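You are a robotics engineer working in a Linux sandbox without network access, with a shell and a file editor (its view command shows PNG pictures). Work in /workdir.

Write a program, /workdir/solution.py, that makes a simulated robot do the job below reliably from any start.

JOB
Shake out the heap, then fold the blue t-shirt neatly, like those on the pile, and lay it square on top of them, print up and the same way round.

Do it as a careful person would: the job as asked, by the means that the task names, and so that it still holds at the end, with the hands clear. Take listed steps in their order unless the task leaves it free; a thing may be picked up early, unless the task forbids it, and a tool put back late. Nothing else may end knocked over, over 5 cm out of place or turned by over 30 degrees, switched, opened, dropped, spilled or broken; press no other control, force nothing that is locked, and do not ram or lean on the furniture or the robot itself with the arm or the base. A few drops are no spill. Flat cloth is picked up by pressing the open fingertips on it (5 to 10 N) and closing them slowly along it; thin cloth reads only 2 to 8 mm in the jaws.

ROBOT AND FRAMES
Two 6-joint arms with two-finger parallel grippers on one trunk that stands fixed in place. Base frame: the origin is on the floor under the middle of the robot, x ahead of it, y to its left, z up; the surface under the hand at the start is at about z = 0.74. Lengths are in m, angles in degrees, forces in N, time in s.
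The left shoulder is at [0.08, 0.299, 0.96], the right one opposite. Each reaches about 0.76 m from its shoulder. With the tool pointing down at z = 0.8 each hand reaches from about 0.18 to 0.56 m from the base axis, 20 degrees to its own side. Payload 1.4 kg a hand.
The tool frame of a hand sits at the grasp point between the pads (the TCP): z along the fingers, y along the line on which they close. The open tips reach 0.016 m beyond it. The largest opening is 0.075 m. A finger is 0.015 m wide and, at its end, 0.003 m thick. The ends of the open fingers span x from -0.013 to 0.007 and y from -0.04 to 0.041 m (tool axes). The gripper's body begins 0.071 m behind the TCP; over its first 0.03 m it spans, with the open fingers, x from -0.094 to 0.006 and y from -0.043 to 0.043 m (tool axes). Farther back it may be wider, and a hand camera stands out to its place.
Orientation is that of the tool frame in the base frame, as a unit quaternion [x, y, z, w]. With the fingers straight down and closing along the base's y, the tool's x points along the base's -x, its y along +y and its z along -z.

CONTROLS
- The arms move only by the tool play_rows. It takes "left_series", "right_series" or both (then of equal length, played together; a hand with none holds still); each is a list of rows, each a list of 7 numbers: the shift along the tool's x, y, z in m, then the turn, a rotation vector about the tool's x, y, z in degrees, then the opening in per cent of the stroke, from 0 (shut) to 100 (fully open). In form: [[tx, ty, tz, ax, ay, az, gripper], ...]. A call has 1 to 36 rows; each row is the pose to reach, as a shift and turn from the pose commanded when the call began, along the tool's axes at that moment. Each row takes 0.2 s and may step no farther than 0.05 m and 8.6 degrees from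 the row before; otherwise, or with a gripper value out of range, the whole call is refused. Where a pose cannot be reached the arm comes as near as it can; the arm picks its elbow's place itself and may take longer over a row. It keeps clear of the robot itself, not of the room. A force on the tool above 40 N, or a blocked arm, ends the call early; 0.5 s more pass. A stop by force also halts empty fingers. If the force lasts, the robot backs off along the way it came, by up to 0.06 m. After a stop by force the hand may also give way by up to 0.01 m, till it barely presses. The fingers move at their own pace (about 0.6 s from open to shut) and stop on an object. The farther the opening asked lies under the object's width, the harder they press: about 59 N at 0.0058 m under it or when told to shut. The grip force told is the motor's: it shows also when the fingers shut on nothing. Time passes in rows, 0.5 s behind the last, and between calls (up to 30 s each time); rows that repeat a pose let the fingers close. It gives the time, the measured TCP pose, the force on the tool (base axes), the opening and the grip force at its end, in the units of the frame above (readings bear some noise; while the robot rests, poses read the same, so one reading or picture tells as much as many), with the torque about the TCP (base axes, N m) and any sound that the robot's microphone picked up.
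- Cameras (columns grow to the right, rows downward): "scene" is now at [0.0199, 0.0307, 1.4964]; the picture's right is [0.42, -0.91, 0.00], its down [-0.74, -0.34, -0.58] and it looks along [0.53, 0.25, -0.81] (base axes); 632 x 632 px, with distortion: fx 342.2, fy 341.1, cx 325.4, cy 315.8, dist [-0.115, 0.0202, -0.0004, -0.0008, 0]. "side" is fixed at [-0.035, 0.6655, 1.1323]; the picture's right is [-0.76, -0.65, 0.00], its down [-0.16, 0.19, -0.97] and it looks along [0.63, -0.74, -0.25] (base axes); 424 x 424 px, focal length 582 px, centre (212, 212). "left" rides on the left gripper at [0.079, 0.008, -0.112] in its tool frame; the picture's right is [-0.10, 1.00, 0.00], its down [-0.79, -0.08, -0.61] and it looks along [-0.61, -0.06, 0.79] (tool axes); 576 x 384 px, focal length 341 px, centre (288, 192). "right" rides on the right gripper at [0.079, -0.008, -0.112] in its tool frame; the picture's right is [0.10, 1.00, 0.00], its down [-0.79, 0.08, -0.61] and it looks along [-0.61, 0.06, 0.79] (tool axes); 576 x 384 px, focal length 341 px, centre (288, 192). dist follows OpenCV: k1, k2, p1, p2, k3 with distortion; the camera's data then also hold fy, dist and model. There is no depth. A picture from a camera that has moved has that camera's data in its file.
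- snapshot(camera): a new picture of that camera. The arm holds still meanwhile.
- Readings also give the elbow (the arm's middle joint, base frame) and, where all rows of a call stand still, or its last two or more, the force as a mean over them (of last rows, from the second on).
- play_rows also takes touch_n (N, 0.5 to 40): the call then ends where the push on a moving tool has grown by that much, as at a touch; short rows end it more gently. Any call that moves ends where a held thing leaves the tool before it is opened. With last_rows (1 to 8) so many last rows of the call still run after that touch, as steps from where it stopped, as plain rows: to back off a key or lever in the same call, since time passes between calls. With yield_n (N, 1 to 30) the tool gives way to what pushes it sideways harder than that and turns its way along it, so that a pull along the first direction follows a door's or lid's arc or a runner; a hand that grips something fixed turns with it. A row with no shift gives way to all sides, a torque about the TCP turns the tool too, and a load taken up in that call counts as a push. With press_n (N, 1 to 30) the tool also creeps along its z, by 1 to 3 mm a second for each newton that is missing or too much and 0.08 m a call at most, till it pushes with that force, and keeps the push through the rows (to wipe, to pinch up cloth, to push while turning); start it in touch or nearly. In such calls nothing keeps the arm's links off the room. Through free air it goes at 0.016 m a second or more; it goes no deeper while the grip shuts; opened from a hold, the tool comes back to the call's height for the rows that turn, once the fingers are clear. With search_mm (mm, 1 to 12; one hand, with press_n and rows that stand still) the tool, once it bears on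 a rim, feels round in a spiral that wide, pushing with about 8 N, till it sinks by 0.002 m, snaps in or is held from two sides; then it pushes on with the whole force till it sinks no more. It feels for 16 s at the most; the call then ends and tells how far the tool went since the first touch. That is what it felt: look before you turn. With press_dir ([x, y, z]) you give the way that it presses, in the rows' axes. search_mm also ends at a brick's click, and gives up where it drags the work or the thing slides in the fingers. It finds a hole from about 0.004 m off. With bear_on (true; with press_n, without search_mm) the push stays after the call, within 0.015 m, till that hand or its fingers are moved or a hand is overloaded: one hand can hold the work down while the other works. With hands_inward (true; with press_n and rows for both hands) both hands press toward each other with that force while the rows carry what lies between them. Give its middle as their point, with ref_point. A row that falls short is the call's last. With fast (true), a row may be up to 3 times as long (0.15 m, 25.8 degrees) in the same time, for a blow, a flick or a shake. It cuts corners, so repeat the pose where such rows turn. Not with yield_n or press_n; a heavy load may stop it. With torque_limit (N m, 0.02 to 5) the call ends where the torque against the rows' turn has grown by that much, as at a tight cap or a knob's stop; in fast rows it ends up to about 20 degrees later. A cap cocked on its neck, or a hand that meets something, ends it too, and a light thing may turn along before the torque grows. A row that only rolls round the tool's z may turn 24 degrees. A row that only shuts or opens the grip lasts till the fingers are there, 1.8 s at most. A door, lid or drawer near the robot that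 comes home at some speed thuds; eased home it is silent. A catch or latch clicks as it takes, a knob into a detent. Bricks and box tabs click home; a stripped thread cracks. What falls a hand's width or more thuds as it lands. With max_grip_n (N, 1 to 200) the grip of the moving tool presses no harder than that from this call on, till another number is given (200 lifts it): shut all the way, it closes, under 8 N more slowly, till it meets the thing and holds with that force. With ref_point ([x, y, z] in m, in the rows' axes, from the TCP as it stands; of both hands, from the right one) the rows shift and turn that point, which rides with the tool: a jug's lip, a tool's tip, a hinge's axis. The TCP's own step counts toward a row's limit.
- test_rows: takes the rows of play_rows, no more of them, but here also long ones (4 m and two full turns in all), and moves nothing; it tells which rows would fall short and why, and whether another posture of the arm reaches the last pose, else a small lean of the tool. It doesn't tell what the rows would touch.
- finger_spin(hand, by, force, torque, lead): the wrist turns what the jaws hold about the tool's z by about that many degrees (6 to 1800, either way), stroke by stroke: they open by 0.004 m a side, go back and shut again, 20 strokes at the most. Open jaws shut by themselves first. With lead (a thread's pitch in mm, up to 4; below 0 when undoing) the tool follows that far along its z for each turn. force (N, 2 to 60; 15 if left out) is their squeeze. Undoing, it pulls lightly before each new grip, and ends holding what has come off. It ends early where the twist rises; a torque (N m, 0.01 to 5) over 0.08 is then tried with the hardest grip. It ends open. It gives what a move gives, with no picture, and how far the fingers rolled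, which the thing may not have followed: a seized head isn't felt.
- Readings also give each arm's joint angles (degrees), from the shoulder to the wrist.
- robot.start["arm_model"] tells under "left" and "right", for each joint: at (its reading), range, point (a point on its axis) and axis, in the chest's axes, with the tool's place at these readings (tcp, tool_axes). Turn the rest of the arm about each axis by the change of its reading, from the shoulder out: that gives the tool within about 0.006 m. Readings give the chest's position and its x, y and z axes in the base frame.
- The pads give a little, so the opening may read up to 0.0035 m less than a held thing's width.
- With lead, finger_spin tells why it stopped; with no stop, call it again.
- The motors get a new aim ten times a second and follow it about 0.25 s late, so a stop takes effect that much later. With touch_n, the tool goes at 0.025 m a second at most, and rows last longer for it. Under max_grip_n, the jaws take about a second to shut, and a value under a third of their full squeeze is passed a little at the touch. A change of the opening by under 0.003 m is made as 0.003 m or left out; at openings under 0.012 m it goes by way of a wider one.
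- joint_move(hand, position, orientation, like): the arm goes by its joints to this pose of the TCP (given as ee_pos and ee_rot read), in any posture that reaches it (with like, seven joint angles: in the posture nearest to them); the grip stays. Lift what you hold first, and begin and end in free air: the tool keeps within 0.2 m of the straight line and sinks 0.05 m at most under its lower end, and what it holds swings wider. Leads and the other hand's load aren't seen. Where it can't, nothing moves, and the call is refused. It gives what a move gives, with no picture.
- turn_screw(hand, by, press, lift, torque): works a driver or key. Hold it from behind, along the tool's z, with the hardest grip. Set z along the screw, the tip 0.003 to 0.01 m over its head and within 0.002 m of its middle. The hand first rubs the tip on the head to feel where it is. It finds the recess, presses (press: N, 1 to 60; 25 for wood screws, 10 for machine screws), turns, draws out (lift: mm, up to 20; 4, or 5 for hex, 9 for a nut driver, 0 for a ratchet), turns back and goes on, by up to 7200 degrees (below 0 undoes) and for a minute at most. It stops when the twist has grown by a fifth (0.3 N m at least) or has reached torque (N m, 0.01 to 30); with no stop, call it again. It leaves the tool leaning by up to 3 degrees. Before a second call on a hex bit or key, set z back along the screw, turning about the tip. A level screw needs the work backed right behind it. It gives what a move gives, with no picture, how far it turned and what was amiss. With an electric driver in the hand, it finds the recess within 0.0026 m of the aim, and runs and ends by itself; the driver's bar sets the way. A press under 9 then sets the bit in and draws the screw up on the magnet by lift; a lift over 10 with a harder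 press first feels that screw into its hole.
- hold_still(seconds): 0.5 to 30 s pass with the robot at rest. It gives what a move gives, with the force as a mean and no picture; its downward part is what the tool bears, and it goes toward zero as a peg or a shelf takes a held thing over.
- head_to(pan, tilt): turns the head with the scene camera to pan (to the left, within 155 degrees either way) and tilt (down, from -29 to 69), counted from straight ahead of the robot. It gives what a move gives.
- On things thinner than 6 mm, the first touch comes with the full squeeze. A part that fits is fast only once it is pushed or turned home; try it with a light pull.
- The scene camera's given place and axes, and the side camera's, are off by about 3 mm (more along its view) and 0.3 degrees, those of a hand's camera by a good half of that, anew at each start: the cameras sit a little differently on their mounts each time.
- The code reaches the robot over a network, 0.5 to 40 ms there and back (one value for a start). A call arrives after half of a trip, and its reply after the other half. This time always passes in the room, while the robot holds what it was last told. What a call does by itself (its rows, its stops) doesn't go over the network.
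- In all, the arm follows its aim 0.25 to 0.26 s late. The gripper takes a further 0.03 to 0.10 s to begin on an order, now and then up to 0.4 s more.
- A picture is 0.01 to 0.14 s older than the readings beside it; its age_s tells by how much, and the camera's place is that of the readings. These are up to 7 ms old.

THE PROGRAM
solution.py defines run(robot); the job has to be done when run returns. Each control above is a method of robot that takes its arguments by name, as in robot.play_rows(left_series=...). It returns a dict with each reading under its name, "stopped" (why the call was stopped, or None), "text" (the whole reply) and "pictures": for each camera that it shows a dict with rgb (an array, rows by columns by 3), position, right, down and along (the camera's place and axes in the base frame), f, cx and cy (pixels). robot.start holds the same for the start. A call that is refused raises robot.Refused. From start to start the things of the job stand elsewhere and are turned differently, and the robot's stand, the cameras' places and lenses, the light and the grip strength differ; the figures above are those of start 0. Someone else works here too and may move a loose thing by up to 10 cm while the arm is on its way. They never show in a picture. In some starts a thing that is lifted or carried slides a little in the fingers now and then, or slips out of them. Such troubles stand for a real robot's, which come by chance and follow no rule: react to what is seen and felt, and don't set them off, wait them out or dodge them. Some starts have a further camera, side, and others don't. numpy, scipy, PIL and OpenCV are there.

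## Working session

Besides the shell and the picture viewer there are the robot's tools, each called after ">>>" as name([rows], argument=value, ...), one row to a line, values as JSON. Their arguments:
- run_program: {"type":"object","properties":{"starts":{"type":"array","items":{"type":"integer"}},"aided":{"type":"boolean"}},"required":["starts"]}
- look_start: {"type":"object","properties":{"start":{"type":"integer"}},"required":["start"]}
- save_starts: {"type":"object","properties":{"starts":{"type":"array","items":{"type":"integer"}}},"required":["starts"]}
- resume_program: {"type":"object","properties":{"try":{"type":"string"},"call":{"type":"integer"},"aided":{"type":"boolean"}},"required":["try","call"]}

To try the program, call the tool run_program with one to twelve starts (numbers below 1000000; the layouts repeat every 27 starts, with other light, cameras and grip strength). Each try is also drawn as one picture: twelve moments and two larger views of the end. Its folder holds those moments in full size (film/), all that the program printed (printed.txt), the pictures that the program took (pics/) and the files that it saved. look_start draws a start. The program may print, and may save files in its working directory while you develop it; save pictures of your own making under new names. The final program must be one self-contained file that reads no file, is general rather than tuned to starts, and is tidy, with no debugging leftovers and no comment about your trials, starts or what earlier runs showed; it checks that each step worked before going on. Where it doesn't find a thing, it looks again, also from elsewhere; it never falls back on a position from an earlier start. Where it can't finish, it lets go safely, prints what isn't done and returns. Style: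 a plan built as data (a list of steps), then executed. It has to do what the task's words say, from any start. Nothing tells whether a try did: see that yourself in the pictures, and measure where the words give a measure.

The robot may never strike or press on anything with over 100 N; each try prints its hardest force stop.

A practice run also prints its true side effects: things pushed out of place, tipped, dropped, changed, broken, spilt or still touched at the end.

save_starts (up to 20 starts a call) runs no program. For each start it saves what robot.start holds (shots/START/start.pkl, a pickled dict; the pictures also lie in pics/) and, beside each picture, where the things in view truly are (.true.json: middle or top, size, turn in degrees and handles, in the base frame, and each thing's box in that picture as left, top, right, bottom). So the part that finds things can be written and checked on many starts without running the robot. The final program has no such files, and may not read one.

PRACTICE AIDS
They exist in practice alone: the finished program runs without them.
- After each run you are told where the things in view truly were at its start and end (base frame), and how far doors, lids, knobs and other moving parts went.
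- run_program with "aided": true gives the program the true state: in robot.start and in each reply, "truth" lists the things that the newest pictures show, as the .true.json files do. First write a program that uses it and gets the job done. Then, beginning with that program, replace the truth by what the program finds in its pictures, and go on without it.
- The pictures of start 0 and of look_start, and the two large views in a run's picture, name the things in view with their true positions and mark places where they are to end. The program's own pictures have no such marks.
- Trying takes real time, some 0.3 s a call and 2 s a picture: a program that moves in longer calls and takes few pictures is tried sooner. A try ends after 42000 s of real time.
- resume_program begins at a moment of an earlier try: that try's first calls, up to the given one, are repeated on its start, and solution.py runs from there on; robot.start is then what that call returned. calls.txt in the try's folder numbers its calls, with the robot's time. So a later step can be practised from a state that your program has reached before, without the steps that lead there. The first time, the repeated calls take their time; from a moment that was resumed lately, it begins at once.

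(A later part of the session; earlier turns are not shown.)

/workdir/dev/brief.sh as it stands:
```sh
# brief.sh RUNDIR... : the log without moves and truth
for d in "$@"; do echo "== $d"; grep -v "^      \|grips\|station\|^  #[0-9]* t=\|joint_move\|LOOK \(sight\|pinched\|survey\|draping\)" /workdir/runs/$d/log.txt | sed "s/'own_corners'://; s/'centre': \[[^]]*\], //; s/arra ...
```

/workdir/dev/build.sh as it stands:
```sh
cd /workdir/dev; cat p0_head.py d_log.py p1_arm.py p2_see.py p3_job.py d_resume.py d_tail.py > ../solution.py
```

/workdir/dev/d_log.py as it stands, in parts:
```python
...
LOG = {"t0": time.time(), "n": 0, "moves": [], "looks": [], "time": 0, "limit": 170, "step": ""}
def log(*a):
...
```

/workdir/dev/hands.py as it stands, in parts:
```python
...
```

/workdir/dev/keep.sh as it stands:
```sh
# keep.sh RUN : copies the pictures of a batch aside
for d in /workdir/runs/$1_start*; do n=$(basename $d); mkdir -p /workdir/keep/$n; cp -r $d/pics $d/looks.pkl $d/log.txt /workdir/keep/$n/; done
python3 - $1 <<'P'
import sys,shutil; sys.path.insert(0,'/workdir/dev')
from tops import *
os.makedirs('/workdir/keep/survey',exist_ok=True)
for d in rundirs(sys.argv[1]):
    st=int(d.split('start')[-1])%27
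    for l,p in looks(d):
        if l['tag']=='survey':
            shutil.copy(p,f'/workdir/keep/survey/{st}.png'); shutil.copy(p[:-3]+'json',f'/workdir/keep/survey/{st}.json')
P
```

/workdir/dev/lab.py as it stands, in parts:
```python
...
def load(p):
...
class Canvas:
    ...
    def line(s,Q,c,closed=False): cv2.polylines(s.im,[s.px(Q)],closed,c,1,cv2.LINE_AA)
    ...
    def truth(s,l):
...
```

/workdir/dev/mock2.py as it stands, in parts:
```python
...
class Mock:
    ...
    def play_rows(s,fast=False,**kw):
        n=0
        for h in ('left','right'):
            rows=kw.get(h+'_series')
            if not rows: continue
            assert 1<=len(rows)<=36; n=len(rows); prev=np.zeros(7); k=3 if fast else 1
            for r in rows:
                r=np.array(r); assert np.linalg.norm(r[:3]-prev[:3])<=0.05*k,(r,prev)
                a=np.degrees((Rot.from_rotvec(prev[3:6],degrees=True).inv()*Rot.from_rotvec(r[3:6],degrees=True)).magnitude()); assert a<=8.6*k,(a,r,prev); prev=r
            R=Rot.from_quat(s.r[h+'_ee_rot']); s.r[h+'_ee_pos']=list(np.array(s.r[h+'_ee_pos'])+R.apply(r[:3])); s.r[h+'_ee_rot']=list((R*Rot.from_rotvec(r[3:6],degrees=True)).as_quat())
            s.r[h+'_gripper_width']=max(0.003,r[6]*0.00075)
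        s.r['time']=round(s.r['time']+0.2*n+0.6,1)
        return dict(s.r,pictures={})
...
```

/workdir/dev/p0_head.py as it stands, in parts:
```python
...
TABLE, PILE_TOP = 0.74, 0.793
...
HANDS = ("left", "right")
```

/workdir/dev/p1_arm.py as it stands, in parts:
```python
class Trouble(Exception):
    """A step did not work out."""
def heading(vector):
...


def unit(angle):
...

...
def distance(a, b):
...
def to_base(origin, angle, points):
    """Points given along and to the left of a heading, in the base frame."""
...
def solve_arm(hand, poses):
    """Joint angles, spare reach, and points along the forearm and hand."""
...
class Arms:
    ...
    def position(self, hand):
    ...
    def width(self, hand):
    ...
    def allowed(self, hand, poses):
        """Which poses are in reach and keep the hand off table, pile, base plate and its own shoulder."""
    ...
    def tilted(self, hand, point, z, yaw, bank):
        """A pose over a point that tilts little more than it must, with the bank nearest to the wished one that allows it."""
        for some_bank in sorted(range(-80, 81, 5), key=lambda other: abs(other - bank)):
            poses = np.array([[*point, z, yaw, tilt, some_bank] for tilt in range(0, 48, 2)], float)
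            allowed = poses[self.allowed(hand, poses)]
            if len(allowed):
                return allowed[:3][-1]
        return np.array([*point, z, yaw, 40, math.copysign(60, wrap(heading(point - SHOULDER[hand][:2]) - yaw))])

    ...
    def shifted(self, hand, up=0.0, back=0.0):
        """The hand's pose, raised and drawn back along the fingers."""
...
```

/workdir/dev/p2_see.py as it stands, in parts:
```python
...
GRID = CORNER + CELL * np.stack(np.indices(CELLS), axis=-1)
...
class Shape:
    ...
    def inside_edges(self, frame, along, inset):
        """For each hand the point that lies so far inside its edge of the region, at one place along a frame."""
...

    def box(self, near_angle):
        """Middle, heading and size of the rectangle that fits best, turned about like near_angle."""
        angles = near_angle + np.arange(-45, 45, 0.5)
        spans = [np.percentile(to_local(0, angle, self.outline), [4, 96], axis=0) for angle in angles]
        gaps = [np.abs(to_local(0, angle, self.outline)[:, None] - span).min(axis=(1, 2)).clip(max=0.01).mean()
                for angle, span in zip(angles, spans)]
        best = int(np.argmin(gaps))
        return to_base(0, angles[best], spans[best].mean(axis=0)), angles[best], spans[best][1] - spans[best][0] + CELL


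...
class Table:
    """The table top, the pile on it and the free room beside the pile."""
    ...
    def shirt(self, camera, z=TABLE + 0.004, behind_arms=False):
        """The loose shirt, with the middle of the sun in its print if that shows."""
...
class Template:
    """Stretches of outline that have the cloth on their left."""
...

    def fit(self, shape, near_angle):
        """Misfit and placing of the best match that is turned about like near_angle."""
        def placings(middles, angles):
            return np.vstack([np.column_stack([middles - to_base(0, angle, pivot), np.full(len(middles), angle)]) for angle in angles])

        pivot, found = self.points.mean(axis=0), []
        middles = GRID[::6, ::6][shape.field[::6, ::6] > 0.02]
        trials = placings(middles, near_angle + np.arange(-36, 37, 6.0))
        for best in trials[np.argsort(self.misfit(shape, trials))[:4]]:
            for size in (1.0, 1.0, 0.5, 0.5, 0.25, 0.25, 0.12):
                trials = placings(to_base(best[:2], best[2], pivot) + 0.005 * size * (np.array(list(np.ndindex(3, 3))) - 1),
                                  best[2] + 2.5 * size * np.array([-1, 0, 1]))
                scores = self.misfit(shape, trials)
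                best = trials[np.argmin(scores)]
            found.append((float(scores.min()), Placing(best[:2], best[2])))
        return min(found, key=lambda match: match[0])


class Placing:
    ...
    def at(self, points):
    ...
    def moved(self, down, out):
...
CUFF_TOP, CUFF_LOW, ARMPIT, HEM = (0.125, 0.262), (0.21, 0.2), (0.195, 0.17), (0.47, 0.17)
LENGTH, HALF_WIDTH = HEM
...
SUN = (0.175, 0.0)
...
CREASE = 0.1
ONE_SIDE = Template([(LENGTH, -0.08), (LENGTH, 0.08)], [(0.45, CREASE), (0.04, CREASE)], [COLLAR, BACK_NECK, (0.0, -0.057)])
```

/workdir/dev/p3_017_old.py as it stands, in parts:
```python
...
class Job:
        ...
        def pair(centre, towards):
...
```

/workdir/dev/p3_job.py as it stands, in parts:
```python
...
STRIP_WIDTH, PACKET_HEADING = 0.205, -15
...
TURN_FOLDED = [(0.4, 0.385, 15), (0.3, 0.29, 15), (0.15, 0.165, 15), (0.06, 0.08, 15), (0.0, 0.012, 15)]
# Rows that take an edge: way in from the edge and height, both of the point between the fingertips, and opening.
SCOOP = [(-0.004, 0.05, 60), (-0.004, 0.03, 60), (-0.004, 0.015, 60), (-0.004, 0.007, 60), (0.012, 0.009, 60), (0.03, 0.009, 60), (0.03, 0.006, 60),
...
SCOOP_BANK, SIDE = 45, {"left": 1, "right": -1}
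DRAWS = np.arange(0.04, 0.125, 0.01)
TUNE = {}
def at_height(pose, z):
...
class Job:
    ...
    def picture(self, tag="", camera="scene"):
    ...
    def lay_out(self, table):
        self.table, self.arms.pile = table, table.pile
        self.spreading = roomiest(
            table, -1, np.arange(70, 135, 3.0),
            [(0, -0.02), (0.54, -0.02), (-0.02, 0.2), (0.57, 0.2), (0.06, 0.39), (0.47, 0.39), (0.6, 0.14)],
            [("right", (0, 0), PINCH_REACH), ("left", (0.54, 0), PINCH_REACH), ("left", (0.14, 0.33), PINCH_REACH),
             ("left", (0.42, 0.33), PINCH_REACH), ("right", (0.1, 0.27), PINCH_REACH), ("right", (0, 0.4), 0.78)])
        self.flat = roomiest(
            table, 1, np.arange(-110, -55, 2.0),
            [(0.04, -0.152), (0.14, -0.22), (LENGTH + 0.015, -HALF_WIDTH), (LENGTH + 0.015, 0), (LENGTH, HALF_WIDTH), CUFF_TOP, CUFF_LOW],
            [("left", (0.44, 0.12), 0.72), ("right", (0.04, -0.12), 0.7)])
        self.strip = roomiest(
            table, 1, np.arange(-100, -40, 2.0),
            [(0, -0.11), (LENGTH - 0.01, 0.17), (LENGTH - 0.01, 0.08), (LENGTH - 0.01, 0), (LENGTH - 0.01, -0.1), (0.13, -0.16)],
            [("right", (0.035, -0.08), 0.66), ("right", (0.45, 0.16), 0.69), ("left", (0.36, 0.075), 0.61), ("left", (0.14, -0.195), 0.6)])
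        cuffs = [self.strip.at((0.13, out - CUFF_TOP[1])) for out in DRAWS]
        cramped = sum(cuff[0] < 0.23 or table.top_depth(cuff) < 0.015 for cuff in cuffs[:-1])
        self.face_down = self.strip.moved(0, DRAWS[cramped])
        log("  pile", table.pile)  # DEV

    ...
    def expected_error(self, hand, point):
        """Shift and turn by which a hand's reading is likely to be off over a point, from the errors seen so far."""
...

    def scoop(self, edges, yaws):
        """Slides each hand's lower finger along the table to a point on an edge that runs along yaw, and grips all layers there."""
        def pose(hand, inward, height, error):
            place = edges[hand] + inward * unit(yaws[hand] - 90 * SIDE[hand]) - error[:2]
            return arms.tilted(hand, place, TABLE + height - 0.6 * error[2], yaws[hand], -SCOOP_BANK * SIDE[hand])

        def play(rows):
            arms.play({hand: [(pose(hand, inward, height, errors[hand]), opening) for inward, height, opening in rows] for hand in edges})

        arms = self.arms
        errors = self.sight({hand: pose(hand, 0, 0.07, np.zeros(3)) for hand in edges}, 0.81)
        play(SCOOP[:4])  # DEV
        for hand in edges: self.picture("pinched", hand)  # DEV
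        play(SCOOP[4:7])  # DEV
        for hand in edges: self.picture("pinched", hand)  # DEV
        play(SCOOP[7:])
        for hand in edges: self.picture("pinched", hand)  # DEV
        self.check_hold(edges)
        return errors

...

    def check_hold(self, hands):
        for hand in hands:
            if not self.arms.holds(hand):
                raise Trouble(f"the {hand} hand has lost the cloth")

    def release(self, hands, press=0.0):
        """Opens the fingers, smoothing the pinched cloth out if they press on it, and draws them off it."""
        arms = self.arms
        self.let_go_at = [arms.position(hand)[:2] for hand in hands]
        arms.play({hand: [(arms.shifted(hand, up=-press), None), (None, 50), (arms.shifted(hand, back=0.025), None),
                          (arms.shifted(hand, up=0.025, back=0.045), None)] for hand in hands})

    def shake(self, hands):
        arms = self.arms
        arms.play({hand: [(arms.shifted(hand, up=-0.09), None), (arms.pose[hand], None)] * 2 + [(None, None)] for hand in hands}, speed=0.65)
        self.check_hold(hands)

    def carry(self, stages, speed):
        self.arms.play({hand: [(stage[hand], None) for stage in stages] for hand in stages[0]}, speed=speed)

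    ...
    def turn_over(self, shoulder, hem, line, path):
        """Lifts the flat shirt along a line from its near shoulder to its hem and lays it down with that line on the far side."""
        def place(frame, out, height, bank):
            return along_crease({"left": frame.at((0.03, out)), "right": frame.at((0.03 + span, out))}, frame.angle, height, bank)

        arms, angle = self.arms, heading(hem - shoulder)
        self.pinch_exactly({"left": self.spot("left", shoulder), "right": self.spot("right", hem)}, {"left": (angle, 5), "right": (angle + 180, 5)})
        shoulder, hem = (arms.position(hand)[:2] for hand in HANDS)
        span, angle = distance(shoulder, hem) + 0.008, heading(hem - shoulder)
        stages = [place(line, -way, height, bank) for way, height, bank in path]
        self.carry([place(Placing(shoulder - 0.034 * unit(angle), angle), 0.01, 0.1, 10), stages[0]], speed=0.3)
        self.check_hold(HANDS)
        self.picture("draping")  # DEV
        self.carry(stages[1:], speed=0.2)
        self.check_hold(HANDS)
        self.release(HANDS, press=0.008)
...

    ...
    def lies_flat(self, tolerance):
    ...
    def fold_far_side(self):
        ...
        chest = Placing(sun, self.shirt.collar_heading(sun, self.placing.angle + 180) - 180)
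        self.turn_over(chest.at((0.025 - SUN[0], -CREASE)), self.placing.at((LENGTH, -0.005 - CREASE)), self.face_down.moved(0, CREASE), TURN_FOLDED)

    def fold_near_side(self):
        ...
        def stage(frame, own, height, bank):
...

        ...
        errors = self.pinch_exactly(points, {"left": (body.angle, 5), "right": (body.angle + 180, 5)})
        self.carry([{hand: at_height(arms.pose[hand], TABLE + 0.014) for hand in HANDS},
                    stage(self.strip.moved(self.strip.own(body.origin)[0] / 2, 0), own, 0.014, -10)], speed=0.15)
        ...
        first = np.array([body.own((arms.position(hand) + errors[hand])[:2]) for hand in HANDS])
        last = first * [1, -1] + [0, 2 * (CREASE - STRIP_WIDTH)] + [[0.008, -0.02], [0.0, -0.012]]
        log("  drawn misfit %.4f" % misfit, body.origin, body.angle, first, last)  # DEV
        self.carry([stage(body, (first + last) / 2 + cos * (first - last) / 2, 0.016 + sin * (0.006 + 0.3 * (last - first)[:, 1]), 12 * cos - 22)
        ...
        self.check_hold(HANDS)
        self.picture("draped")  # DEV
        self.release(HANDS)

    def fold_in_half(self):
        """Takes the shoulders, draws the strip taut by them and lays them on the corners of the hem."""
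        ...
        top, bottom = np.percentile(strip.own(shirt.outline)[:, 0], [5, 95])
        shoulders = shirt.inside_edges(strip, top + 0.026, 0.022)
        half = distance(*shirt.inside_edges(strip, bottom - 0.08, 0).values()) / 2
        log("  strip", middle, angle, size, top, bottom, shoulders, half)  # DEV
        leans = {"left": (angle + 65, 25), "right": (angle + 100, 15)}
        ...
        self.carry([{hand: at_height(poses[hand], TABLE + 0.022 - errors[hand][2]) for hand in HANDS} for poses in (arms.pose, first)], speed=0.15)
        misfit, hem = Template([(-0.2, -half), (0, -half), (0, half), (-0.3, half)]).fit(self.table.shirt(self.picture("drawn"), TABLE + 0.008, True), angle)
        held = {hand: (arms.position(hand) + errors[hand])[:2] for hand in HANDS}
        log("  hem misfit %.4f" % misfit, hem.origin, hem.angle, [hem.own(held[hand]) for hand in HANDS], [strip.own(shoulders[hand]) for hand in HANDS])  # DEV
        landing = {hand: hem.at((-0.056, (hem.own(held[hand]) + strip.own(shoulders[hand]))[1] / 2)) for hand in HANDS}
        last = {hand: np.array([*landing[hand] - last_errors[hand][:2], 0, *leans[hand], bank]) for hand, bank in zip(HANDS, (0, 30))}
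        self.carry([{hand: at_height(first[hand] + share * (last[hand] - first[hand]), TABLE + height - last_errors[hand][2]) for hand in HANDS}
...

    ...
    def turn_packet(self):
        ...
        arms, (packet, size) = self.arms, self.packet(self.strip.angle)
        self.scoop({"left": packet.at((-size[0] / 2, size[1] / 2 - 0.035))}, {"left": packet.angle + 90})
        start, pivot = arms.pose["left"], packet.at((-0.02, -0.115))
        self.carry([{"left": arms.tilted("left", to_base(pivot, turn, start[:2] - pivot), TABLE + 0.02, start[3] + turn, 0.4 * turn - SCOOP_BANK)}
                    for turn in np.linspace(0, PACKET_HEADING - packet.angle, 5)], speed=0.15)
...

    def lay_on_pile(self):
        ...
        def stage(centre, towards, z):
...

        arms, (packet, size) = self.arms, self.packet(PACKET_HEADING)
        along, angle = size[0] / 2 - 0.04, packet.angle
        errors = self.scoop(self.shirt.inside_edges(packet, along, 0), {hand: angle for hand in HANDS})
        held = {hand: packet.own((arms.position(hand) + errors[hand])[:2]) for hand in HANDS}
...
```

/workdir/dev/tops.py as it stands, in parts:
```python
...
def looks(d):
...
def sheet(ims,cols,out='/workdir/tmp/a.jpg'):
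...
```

View /workdir/tmp/a.jpg

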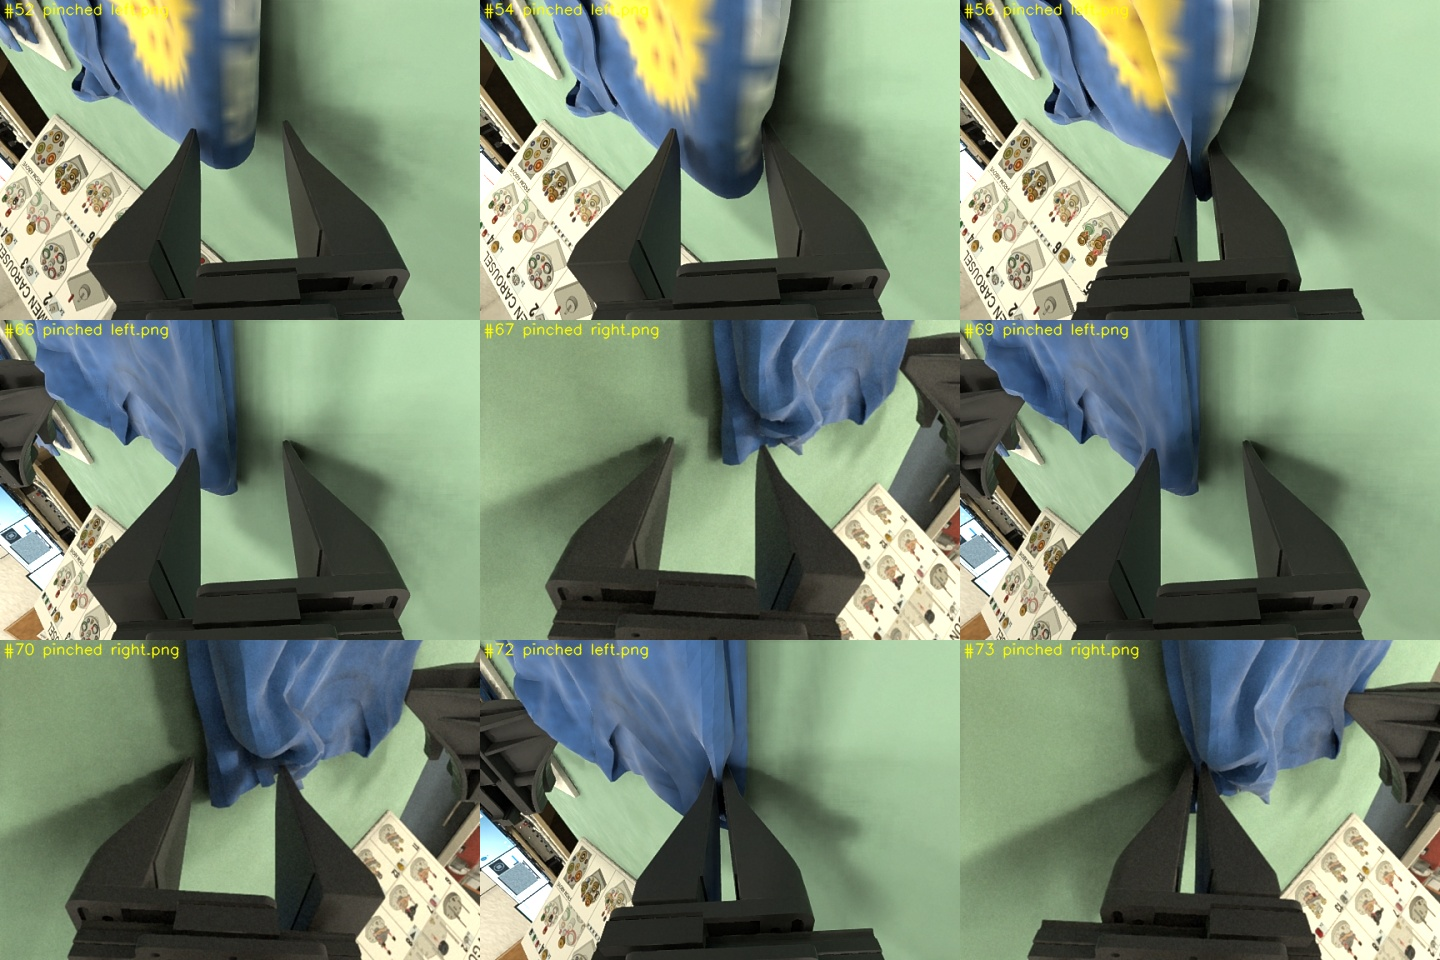

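```bash
cd /workdir && python3 - <<'E'
p='dev/p2_see.py'; s=open(p).read()
s=s.replace('''    def box(self, near_angle):''','''    def inside_top(self, frame, out, inset):
        """The point that lies so far inside the region's upper end, at one place across a frame."""
        own = frame.own(self.points)
        return frame.at((own[np.abs(own[:, 1] - out) < 0.004, 0].min() + inset, out))

    def box(self, near_angle):''')
open(p,'w').write(s)
p='dev/p3_job.py'; s=open(p).read()
a=s.index('    def scoop('); b=s.index('    def check_hold')
s=s[:a]+'''    def scoop(self, edges, yaws, bite):
        """Slides each hand's lower finger along the table under a point of an edge that runs along yaw, and grips all layers there."""
        def play(rows):
            arms.play({hand: [(arms.tilted(hand, edges[hand] + way * inward[hand] - errors[hand][:2], level[hand] + height,
                                           yaws[hand], -SCOOP_BANK * SIDE[hand]), opening) for way, height, opening in rows] for hand in hands})

        arms, hands = self.arms, list(edges)
        inward = {hand: unit(yaws[hand] - 90 * SIDE[hand]) for hand in hands}
        errors = {hand: self.expected_error(hand, edges[hand])[:3] for hand in hands}
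        arms.play({hand: [(arms.tilted(hand, edges[hand], 0.85, yaws[hand], -SCOOP_BANK * SIDE[hand]), 60)] for hand in hands}, speed=0.5)
        for deeper in (0.0, 0.012, 0.024):
            level = {hand: TABLE - errors[hand][2] for hand in hands}
            play([(-0.012, height, 60) for height in (0.06, 0.04, 0.02, 0.004, 0.002)])
            level = {hand: arms.position(hand)[2] - 0.02 for hand in hands}
            for hand in hands: self.picture("pinched", hand)  # DEV
            play([(share * (bite + deeper - 0.008), 0.014, 60) for share in (0, 0.5, 1, 1)])
            for hand in hands: self.picture("pinched", hand)  # DEV
            play([(bite + deeper, height, opening) for height, opening in ((0.004, 55), (-0.003, 35), (-0.008, 15), (-0.008, 0), (-0.008, 0))])
            for hand in hands: self.picture("pinched", hand)  # DEV
            hands = [hand for hand in hands if arms.width(hand) < ALL_LAYERS]
            if not hands:
                return errors
            log("  THIN", hands)  # DEV
            self.slip_out(hands)
        raise Trouble("the fingers do not catch all layers")

    def slip_out(self, hands):
        """Opens the fingers that scooped an edge and draws them out to the side."""
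        arms = self.arms
        arms.play({hand: [(arms.pose[hand] + [*(out * unit(arms.pose[hand][3] + 90 * SIDE[hand])), up, 0, 0, 0], opening)
                          for out, up, opening in ((0, 0.014, None), (0, 0.02, 40), (0.02, 0.022, None), (0.055, 0.024, None), (0.07, 0.06, None))]
                   for hand in hands})

'''+s[b:]
a=s.index('# Rows that take an edge'); b=s.index('DRAWS = np')
s=s[:a]+'SCOOP_BANK, ALL_LAYERS, SIDE = 56, 0.005, {"left": 1, "right": -1}\n'+s[b:]
s=s.replace('{"left": packet.angle + 90})','{"left": packet.angle + 90}, 0.028)').replace('{hand: angle for hand in HANDS})','{hand: angle for hand in HANDS}, 0.036)')
s=s.replace("along, angle = size[0] / 2 - 0.04,","along, angle = size[0] / 2 - 0.045,")
a=s.index('    def release('); b=s.index('    def shake(')
s=s[:a]+'''    def release(self, hands, press=0.0):
        """Opens the fingers, smoothing the pinched cloth out if they press on it, and draws them off it."""
        arms = self.arms
        self.let_go_at = [arms.position(hand)[:2] for hand in hands]
        arms.play({hand: [(arms.shifted(hand, up=-press), None), (None, 50), (arms.shifted(hand, back=0.025), None),
                          (arms.shifted(hand, up=0.025, back=0.045), None)] for hand in hands})

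    def brush_off(self, angle):
        """Opens the fingers at the end of a fold and goes on along a heading, so that the edge falls that way."""
        arms = self.arms
        arms.play({hand: [(None, 40)] + [(arms.pose[hand] + [*(way * unit(angle)), up, 0, 0, 0], None) for way, up in ((0.015, 0.012), (0.04, 0.02), (0.05, 0.06))]
                   for hand in HANDS})

'''+s[b:]
s=s.replace('''        self.picture("draped")  # DEV
        self.release(HANDS)

    def fold_in_half''','''        self.picture("draped")  # DEV
        self.brush_off(body.angle + 90)

    def fold_in_half''')
s=s.replace('''        self.picture("draped")  # DEV
        self.release(HANDS)

    def packet''','''        self.picture("draped")  # DEV
        self.brush_off(hem.angle)

    def packet''')
s=s.replace('''        shoulders = shirt.inside_edges(strip, top + 0.026, 0.022)
''','''        shoulders = {hand: shirt.inside_top(strip, strip.own(point)[1], 0.016) for hand, point in shirt.inside_edges(strip, top + 0.04, 0.022).items()}
''')
s=s.replace('''landing = {hand: hem.at((-0.056, (hem.own(held[hand]) + strip.own(shoulders[hand]))[1] / 2)) for hand in HANDS}''',
'''landing = {hand: hem.at((top - strip.own(shoulders[hand])[0] - 0.03, (hem.own(held[hand]) + strip.own(shoulders[hand]))[1] / 2 - 0.006))
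                   for hand in HANDS}''')
s=s.replace("chest.at((0.025 - SUN[0], -CREASE)), self.placing.at((LENGTH, -0.005 - CREASE))","chest.at((0.028 - SUN[0], -0.01 - CREASE)), self.placing.at((LENGTH, -0.02 - CREASE))")
s=s.replace("[[0.008, -0.02], [0.0, -0.012]]","[[0.012, -0.01], [0.0, -0.012]]")
s=s.replace("0.4 * turn - SCOOP_BANK","0.55 * turn - SCOOP_BANK")
open(p,'w').write(s)
E
sed -i 's/max(0.003,r\[6\]\*0.00075)/max(0.006,r[6]*0.00075)/' dev/mock2.py
sh dev/build.sh; python3 dev/mock2.py 0,2,3,4,8 | sed 's/ cpu[0-9.]*//g; s/survey ok 2s d0 a[0-9] g35 |//; s/ g35//g'
```

```text
0  0 far ok 14s d0 a30 | 0 near ok 17s d0 a53 | 0 half ok 17s d0 a15 | 0 turn ok 14s d0 a3 | 0 pile ok 22s d0 a8 | down [0.49 0.35] -76.0 strip [0.41 0.33] -76.0 pile [ 0.49 -0.31] 4
2  2 far ok 13s d0 a46 | 2 near ok 17s d0 a38 | 2 half ok 17s d0 a15 | 2 turn ok 14s d0 a3 | 2 pile ok 22s d0 a12 | down [0.46 0.34] -76.0 strip [0.41 0.33] -76.0 pile [ 0.43 -0.32] -23
3  3 far ok 14s d0 a34 | 3 near ok 17s d0 a54 | 3 half ok 17s d0 a15 | 3 turn ok 14s d0 a6 | 3 pile ok 22s d0 a8 | down [0.48 0.36] -74.0 strip [0.4  0.34] -74.0 pile [ 0.48 -0.27] 11
4  4 far ok 14s d0 a52 | 4 near ok 16s d0 a33 | 4 half ok 17s d0 a15 | 4 turn ok 14s d0 a3 | 4 pile ok 23s d0 a8 | down [0.47 0.33] -80.0 strip [0.42 0.32] -80.0 pile [ 0.39 -0.33] 0
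8  8 far ok 15s d12 a69 | 8 near ok 18s d6 a60 | 8 half ok 17s d0 a13 | 8 turn ok 13s d0 a6 | 8 pile ok 25s d30 a30 | down [0.43 0.41] -68.0 strip [0.36 0.38] -68.0 pile [ 0.7  -0.13] 34
```

>>> resume_program(try="017_start0", call=50, aided=true)

```text
start 0: the program ran to its end; ended at 182 s after 68 calls; force stops 1, the hardest at 40 N; side effects: none; picture: runs/024_start0/film.png
truly, at the start (base frame, m): blue t-shirt middle [0.52, 0.261, 0.775], its own corners (two of the hem, then the upper outer ends) [[0.525, 0.341, 0.742], [0.543, 0.266, 0.741], [0.422, 0.244, 0.741], [0.593, 0.322, 0.743]], the middle of its top edge [0.467, 0.17, 0.741], 17% lying open; folded blue t-shirt middle [0.491, -0.302, 0.783], turned -86.0 degrees; folded blue t-shirt middle [0.485, -0.297, 0.762], turned -89.0 degrees
truly, at the end (base frame, m): blue t-shirt middle [0.416, 0.119, 0.753], its own corners (two of the hem, then the upper outer ends) [[0.549, 0.125, 0.751], [0.508, 0.073, 0.754], [0.401, 0.107, 0.744], [0.416, 0.086, 0.76]], the middle of its top edge [0.53, 0.086, 0.747], 28% lying open; folded blue t-shirt middle [0.491, -0.302, 0.783], turned -86.0 degrees; folded blue t-shirt middle [0.485, -0.297, 0.762], turned -89.0 degrees; shirt board middle [0.481, -0.301, 0.746], turned -87.0 degrees
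Not done: lay it on the pile (stopped in row 4 (left hand): the force on the tool passed its limit at 40 N (the readings are from after the stop); the commanded pose is now the measured one).
```

```bash
cd /workdir; sh dev/keep.sh 024; S=400 C=4 python3 dev/all.py 024 "strip,packet,hanging:side,placed held,final,final:side" 0; sh dev/brief.sh 024_start0 | sed -n '/STEP fold it in half/,$p' | grep -v "LOOK \(placed\|dra\)"
```

```text
STEP fold it in half t 132.5
  #31 LOOK strip {z: 0.777  0.585 -0.097 0.756 0.504 -0.097 0.767 0.455 0.238 0.766 0.361 0.228 0.747 o: 0.53 neck: 0.379 0.334 0.742}
  strip 0.456 0.11  -70.5 0.477 0.22  -0.2364 0.2355 {left: 0.468 0.338 right: 0.312 0.291} 0.1034
  located  5. -1. -4. -0.5  1.8  0.8 cost 40 327
  located   6. -15. -11. -2.2  4.  -3.6 cost 13 310
  located  5.  1. -6.  1.2  0.8 -0.  cost 16 188
  located  10. -14. -19. -4.1  1.  -2.1 cost 12 120
  hem misfit 0.0027  0.533 -0.063 -68.25 -0.448  0.085 -0.441 -0.078 -0.211  0.088 -0.219 -0.076
STEP turn it round t 156.0
  #48 LOOK packet {z: 0.782  0.575 -0.046 0.754 0.504 -0.052 0.753 0.462 0.051 0.745 0.456 0.026 0.76 o: 0.27 neck: 0.528 -0.062 0.748}
  packet 0.489 0.036 -68.5 0.234 0.228
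STEP lay it on the pile t 169.7
  #60 LOOK packet {z: 0.781  0.55 0.132 0.752 0.508 0.075 0.754 0.401 0.108 0.744 0.416 0.087 0.76 o: 0.28 neck: 0.53 0.09 0.748}
  packet 0.426 0.118 -17.5 0.233 0.222
TROUBLE stopped in row 4 left hand: the force on the tool passed its limit at 40 N the readings are from after the stop; the commanded pose is now the measured one
END 181.8
```

View /workdir/tmp/a.jpg

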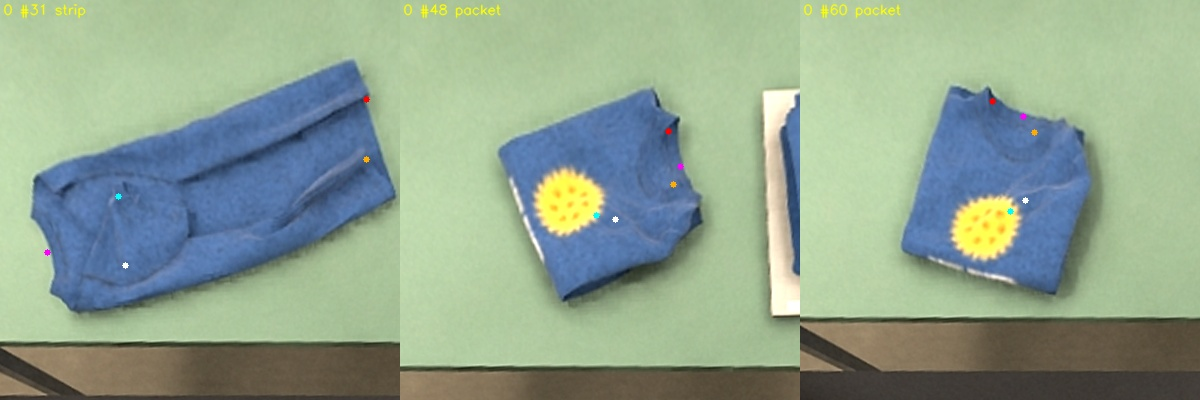

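```bash
cd /workdir && sed -n '/STEP turn/,$p' runs/024_start0/log.txt | grep -A2 "^  #[0-9]* t=" | grep -v "^--\|LOOK" | cut -c1-110 | sed -n 4,40p; grep -A2 "^  #\(21\|24\|26\|27\) t=" runs/024_start0/log.txt | grep -v "^--"; sh dev/brief.sh 024_start0 | sed -n '/STEP fold its near/,/STEP fold it in/p'; python3 dev/hands.py 024_start0 51 53 55 63 64 25
```

```text
  #49 t=160.4 real=349 rows=6
      l [0.519 0.174 0.85 ] y22 t4 b-55 err=[-10   3  -3] F=[-7 -1  1] w=45.1
  #50 t=162.1 real=350 rows=6
      l [0.51  0.185 0.742] y22 t4 b-55 err=[ 0 -2 23] F=[-5  2  8] w=45.1
  #52 t=163.5 real=353 rows=4
      l [0.522 0.155 0.759] y22 t4 b-55 err=[-5 -2  6] F=[-6 -1  3] w=45.1
  #54 t=165.3 real=371 rows=5
      l [0.525 0.148 0.737] y22 t4 b-55 err=[ 2  1 17] F=[-8  1  7] w=6.6
  #56 t=168.1 real=403 rows=11
      l [0.355 0.214 0.76 ] y75 t4 b-25 err=[10 -4  3] F=[ 4  1 -3] w=6.6
  #58 t=169.7 real=420 rows=5
      l [0.288 0.232 0.82 ] y75 t4 b-25 err=[15 -3  5] F=[-2 -2  0] w=29.7
STEP lay it on the pile t 169.7
  #59 t=171.8 real=423 rows=5
      l [0.17  0.55  0.965] y60 t5 b0 err=[ 4 -2  0] F=[-2 -6 -3] w=38.5
  #61 t=174.5 real=426 rows=7
      l [0.527 0.201 0.85 ] y-18 t20 b-55 err=[1 1 3] F=[-12  -4   1] w=44.7
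      r [ 0.462 -0.005  0.85 ] y-18 t4 b55 err=[-6  1 -6] F=[-7 -1  2] w=45.3
  #62 t=176.3 real=427 rows=6
      l [0.526 0.213 0.742] y-18 t18 b-55 err=[-3 -2 25] F=[-12  -2   8] w=44.2
      r [0.458 0.    0.748] y-18 t4 b55 err=[-4 -2 19] F=[-8 -9 13] w=45.1
  #65 t=177.9 real=436 rows=4 STOP=stopped in row 4 (left hand): the force on the tool passed its limit at 40 
      l [0.518 0.188 0.761] y-18 t16 b-55 err=[1 1 7] F=[ 2 -1 -1] w=44.7
      r [0.466 0.025 0.761] y-18 t4 b55 err=[ 6 11 10] F=[ 0 -1  0] w=45.3
  #66 t=180.4 real=451 rows=8
      l [0.17  0.55  0.965] y60 t5 b0 err=[-2 -2 -2] F=[-2 -5 -3] w=38.5
      r [ 0.17  -0.55   0.965] y-60 t5 b0 err=[ 3  1 -2] F=[-2  3 -2] w=38.3
  #21 t=123.3 real=111 rows=7
      l [0.259 0.216 0.727] y-82 t5 b0 err=[14  4 11] F=[-1  2 12] w=2.6
      r [ 0.445 -0.085  0.731] y98 t5 b0 err=[10  0 14] F=[3 0 4] w=3.3
  #24 t=125.9 real=134 rows=9
      l [0.185 0.159 0.754] y-82 t5 b-58 err=[ 6  2 -5] F=[-4  2  3] w=2.4
      r [ 0.401 -0.12   0.754] y104 t5 b10 err=[ 2  2 -9] F=[ 6  5 -1] w=3.3
  #26 t=130.2 real=170 rows=18
      l [0.429 0.238 0.756] y-69 t5 b-28 err=[ 0 -5  4] F=[-10   0   2] w=2.4
      r [ 0.48  -0.089  0.756] y111 t5 b10 err=[1 2 5] F=[-11  -6   0] w=3.3
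  #27 t=130.9 real=176 rows=1
      l [0.428 0.243 0.756] y-69 t5 b-28 err=[ 2 -5  6] F=[-10   0   2] w=2.4
      r [ 0.479 -0.091  0.756] y111 t5 b10 err=[1 4 5] F=[-9 -4  0] w=3.3
STEP fold its near side in t 114.3
  #17 LOOK one side {z: 0.773  0.643 -0.092 0.752 0.434 -0.125 0.744 0.252 0.227 0.74 0.461 0.261 0.75 o: 0.73 neck: 0.495 0.363 0.742}
  one side misfit 0.0051 0.503 0.371 -81.625  0.119 -0.254
  0.455 -0.127
  located 8. 2. 2. -0.3 -0.3  0.  cost 12 129
  located  -5. -15.  -6. -1.   2.4 -3.9 cost 17 160
  #25 LOOK drawn {z: 0.77  0.591 -0.1 0.756 0.397 -0.148 0.746 0.199 0.167 0.75 0.371 0.226 0.751 o: 0.74 neck: 0.387 0.332 0.742}
  drawn misfit 0.0101 0.434 0.203 -69.375 -0.045 -0.235
  0.301 -0.152 -0.033  0.015
  0.301 -0.07 
  #28 LOOK draped {z: 0.778  0.585 -0.097 0.756 0.471 -0.115 0.761 0.434 0.241 0.768 0.362 0.228 0.748 o: 0.53 neck: 0.379 0.334 0.742}
STEP fold it in half t 132.5
```

View /workdir/tmp/a.jpg

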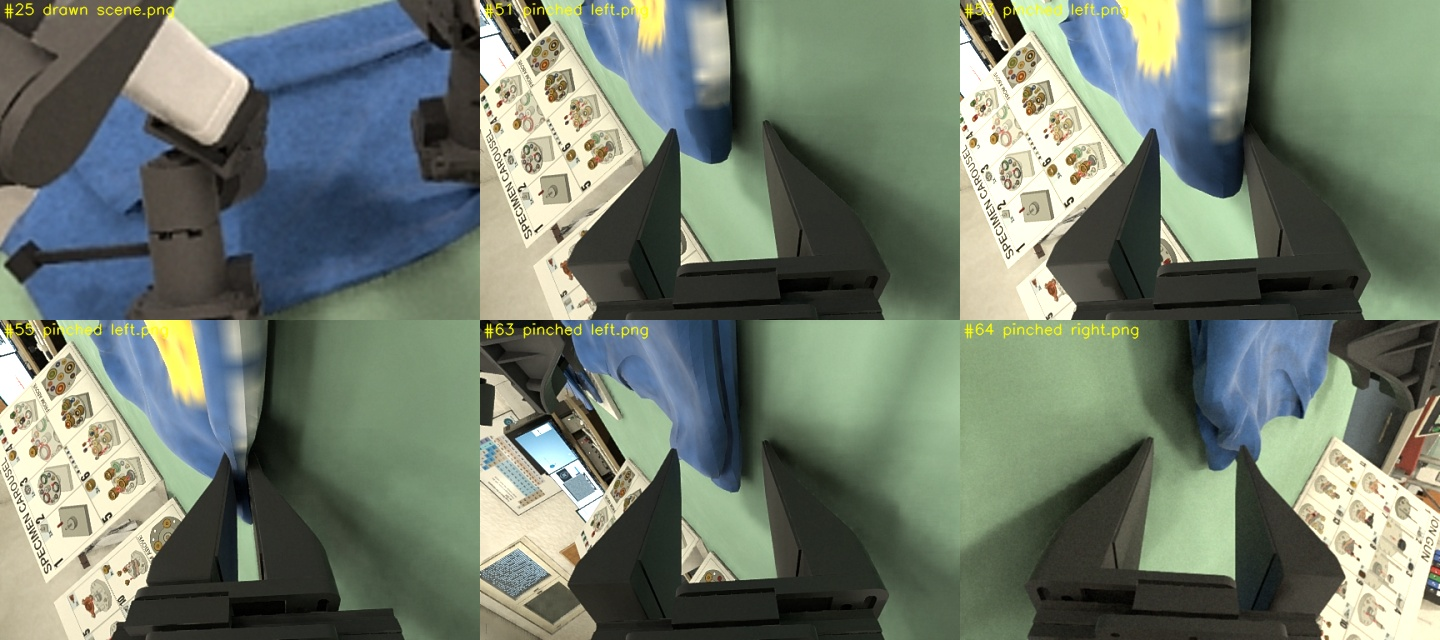

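```bash
cd /workdir && cat dev/lab.py | head -60; cat > tmp/t2.py <<'E'
exec(open('/workdir/dev/fin.py').read().split("if __name__")[0])
ims=[]
for r in ('022','023','024'):
    d=f'/workdir/runs/{r}_start0'; L=list(looks(d)); T=Table(load([p for l,p in L if l['tag']=='survey'][0]))
    l,p=[(l,p) for l,p in L if l['tag']=='one side'][0]; cam=load(p); sh=T.shirt(cam,0.746); m,b=ONE_SIDE.fit(sh,-76)
    cv=Canvas(cam,(0.2,0.75),(-0.15,0.42),0.0011,0.746); cv.truth(l)
    for q in b.at(ONE_SIDE.points): cv.line(np.array([q,q+0.001]),(255,0,0))
    ims.append(cv.im)
sheet(ims,3)
E
python3 tmp/t2.py
```

```text
import sys,time; sys.path.insert(0,'/workdir/dev')
from tops import looks,sheet,rundirs,glob,pickle,os,re
import geo
def load(p):
    cam=geo.load(p); return {a:(np.array(b) if isinstance(b,list) else b) for a,b in cam.items()}
exec(''.join(open('/workdir/dev/'+f).read() for f in ('p0_head.py','p1_arm.py','p2_see.py')))
def log(*a): LAST[:]=a
LAST=[]
np.set_printoptions(precision=3,suppress=True,linewidth=200)
class Canvas:
    def __init__(s,cam,xr=(0.14,0.86),yr=(-0.22,0.62),res=0.0026,z=0.744,text=''):
        s.im=geo.top(cam,xr=xr,yr=yr,res=res,grid=False,z=z); s.xr,s.yr,s.res=xr,yr,res; s.row=14
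        if text: s.text(text)
    def px(s,q): q=np.asarray(q); return np.stack([(s.yr[1]-q[...,1])/s.res,(s.xr[1]-q[...,0])/s.res],-1).round().astype(np.int32)
    def line(s,Q,c,closed=False): cv2.polylines(s.im,[s.px(Q)],closed,c,1,cv2.LINE_AA)
    def dot(s,q,c,r=3): cv2.circle(s.im,tuple(map(int,s.px(np.asarray(q)[:2]))),r,c,-1)
    def text(s,t,c=(255,255,0)): cv2.putText(s.im,t,(3,s.row),0,0.45,c,1,cv2.LINE_AA); s.row+=15
    def truth(s,l):
        t=[t for t in (l['truth'] or []) if t['name']=='blue t-shirt']
        if t:
            for q,c in zip(t[0]['own_corners']+[t[0]['neck']],[(255,0,0),(255,128,0),(0,255,255),(255,255,255),(255,0,255)]): s.dot(q,c)
```

View /workdir/tmp/a.jpg

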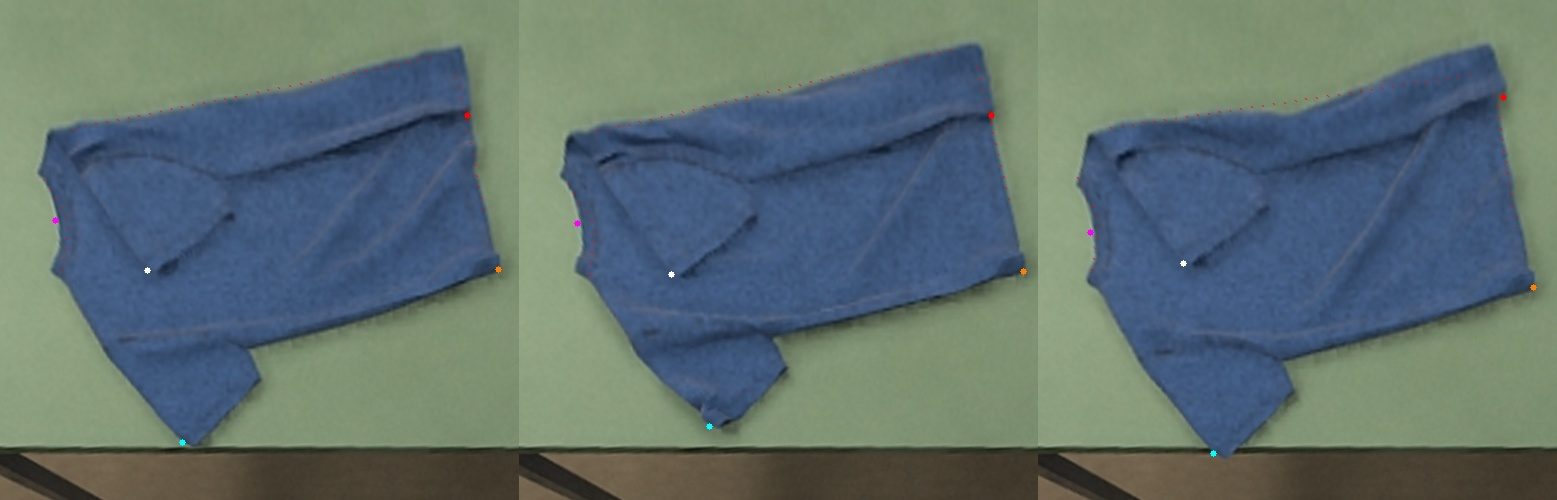

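```bash
cd /workdir && python3 - <<'E'
p='dev/p1_arm.py'; s=open(p).read()
s=s.replace('''tilts little more than it must, with the bank nearest to the wished one that allows it."""''','''tilts enough to leave the elbow bent, with the bank nearest to the wished one that allows it."""''')
s=s.replace('''                return allowed[:3][-1]
''','''                return allowed[np.argmax(np.minimum(solve_arm(hand, allowed)[1], 0.035))]
''')
s=s.replace("for tilt in range(0, 48, 2)]","for tilt in range(4, 48, 2)]")
open(p,'w').write(s)
p='dev/p2_see.py'; s=open(p).read()
a=s.index('    def fit(self, shape, near_angle):'); b=s.index('        for best in trials[np.argsort')
s=s[:a]+'''    def fit(self, shape, near_angle):
        """Misfit and placing of the best match that is turned about like near_angle."""
        return self.search(shape, GRID[::6, ::6][shape.field[::6, ::6] > 0.02], near_angle + np.arange(-36, 37, 6.0))

    def follow(self, shape, guess):
        """Misfit and placing of the best match close to a guess."""
        middles = guess.at(self.points.mean(axis=0)) + 0.008 * (np.array(list(np.ndindex(11, 11))) - 5)
        return self.search(shape, middles, guess.angle + np.arange(-9, 10, 3.0))

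    def search(self, shape, middles, angles):
        def placings(places, turns):
            return np.vstack([np.column_stack([places - to_base(0, turn, pivot), np.full(len(places), turn)]) for turn in turns])

        pivot, found = self.points.mean(axis=0), []
        trials = placings(middles, angles)
'''+s[b:]
s=s.replace('''    def box(self, near_angle):''','''    def template(self, frame, least):
        """The part of the outline that lies beyond a point of a frame, along both its axes."""
        own = frame.own(self.outline[::10])
        return Template(*[pair for pair in zip(own, own[1:]) if np.all(pair[0] > least)])

    def box(self, near_angle):''')
open(p,'w').write(s)
p='dev/p3_job.py'; s=open(p).read()
s=s.replace("distance(shoulder, hem) + 0.008,","distance(shoulder, hem) + 0.02,")
s=s.replace("(0.13, out - CUFF_TOP[1])","(0.13, out - 0.272)")
a=s.index('''        self.carry([{hand: at_height(arms.pose[hand], TABLE + 0.014)'''); b=s.index('''        log("  drawn misfit''')
s=s[:a]+'''        goal = self.strip.moved(self.strip.own(body.origin)[0] / 2, max(0, 0.225 - self.strip.at(own[0])[0]))
        self.carry([{hand: at_height(arms.pose[hand], TABLE + 0.014) for hand in HANDS}, stage(goal, own, 0.018, -10)], speed=0.15)
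        far_edge = [body.own(shirt.inside_edges(body, along, 0.002)["left"])[1] for along in (0.1, 0.41)]
        misfit, body = shirt.template(body, (-1, -0.08)).follow(self.table.shirt(self.picture("drawn"), TABLE + 0.006, True), goal)
        first = np.array([body.own((arms.position(hand) + errors[hand])[:2]) for hand in HANDS])
        last = first * [1, -1] + np.outer(np.subtract(far_edge, STRIP_WIDTH), [0, 2]) + [[0.012, -0.006], [0.0, -0.012]]
'''+s[b:]
s=s.replace('''        half = distance(*shirt.inside_edges(strip, bottom - 0.08, 0).values()) / 2
''','').replace("top, bottom, shoulders, half)","top, bottom, shoulders)")
a=s.index('''        misfit, hem = Template('''); b=s.index('''        last = {hand: np.array([*landing''')
s=s[:a]+'''        misfit, drawn = shirt.template(strip, (-0.05, -1)).follow(self.table.shirt(self.picture("drawn"), TABLE + 0.008, True), strip.moved(-0.05, 0))
        hem = drawn.moved(bottom, strip.own(sum(shirt.inside_edges(strip, bottom - 0.05, 0).values()) / 2)[1])
        held = {hand: (arms.position(hand) + errors[hand])[:2] for hand in HANDS}
        log("  hem misfit %.4f" % misfit, hem.origin, hem.angle, [hem.own(held[hand]) for hand in HANDS], [strip.own(shoulders[hand]) for hand in HANDS])  # DEV
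        landing = {hand: hem.at((top - strip.own(shoulders[hand])[0] - 0.03, (hem.own(held[hand]) + strip.own(shoulders[hand]))[1] / 2 - 0.003))
                   for hand in HANDS}
'''+s[b:]
s=s.replace("(share * (bite + deeper - 0.008), 0.014, 60)","(share * (bite + deeper - 0.008), 0.016, 60)")
open(p,'w').write(s)
E
cat > dev/d_resume.py <<'E'


def resume(job):
    LOG["limit"] = job.arms.reading["time"] + 60
    job.hem_toward = job.flat.angle
    job.lies_flat(1)
    area, sun = job.shirt.area, job.shirt.sun
    if area < 0.07: return 8 if heading(job.shirt.points.mean(axis=0) - sun) > -45 else 7
    return 6 if area < 0.115 else 5 if sun is None else 4
E
sh dev/build.sh; python3 dev/mock2.py 0,2,8 | sed 's/ cpu[0-9.]*//g; s/survey ok 2s d0 a[0-9] g35 |//; s/ g35//g'
```

```text
0  0 far ok 14s d0 a30 | 0 near ok 14s d0 a13 | 0 half ok 17s d0 a15 g34 | 0 turn ok 14s d0 a3 | 0 pile ok 22s d0 a6 | down [0.5  0.35] -76.0 strip [0.41 0.33] -76.0 pile [ 0.49 -0.31] 4
2  2 far ok 13s d0 a35 | 2 near ok 16s d0 a38 | 2 half ok 17s d0 a15 g34 | 2 turn ok 14s d0 a3 | 2 pile ok 22s d0 a12 | down [0.47 0.34] -76.0 strip [0.41 0.33] -76.0 pile [ 0.43 -0.32] -23
8  8 far ok 15s d12 a55 | 8 near ok 16s d0 a54 | 8 half ok 17s d0 a13 | 8 turn ok 13s d0 a6 | 8 pile ok 25s d30 a30 | down [0.44 0.41] -68.0 strip [0.36 0.38] -68.0 pile [ 0.7  -0.13] 34
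```

>>> resume_program(try="017_start0", call=50, aided=true)

```text
start 0: the program ran to its end; ended at 187 s after 78 calls; force stops 1, the hardest at 40 N; side effects: none; picture: runs/025_start0/film.png
truly, at the start (base frame, m): blue t-shirt middle [0.52, 0.261, 0.775], its own corners (two of the hem, then the upper outer ends) [[0.525, 0.341, 0.742], [0.543, 0.266, 0.741], [0.422, 0.244, 0.741], [0.593, 0.322, 0.743]], the middle of its top edge [0.467, 0.17, 0.741], 17% lying open; folded blue t-shirt middle [0.491, -0.302, 0.783], turned -86.0 degrees; folded blue t-shirt middle [0.485, -0.297, 0.762], turned -89.0 degrees
truly, at the end (base frame, m): blue t-shirt middle [0.424, 0.126, 0.753], its own corners (two of the hem, then the upper outer ends) [[0.569, 0.106, 0.758], [0.511, 0.036, 0.759], [0.36, 0.095, 0.757], [0.417, 0.094, 0.763]], the middle of its top edge [0.53, 0.087, 0.746], 29% lying open; folded blue t-shirt middle [0.491, -0.302, 0.783], turned -86.0 degrees; folded blue t-shirt middle [0.485, -0.297, 0.762], turned -89.0 degrees; shirt board middle [0.481, -0.301, 0.746], turned -87.0 degrees
Not done: lay it on the pile (stopped in row 4 (left hand): the force on the tool passed its limit at 40 N (the readings are from after the stop); the commanded pose is now the measured one).
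```

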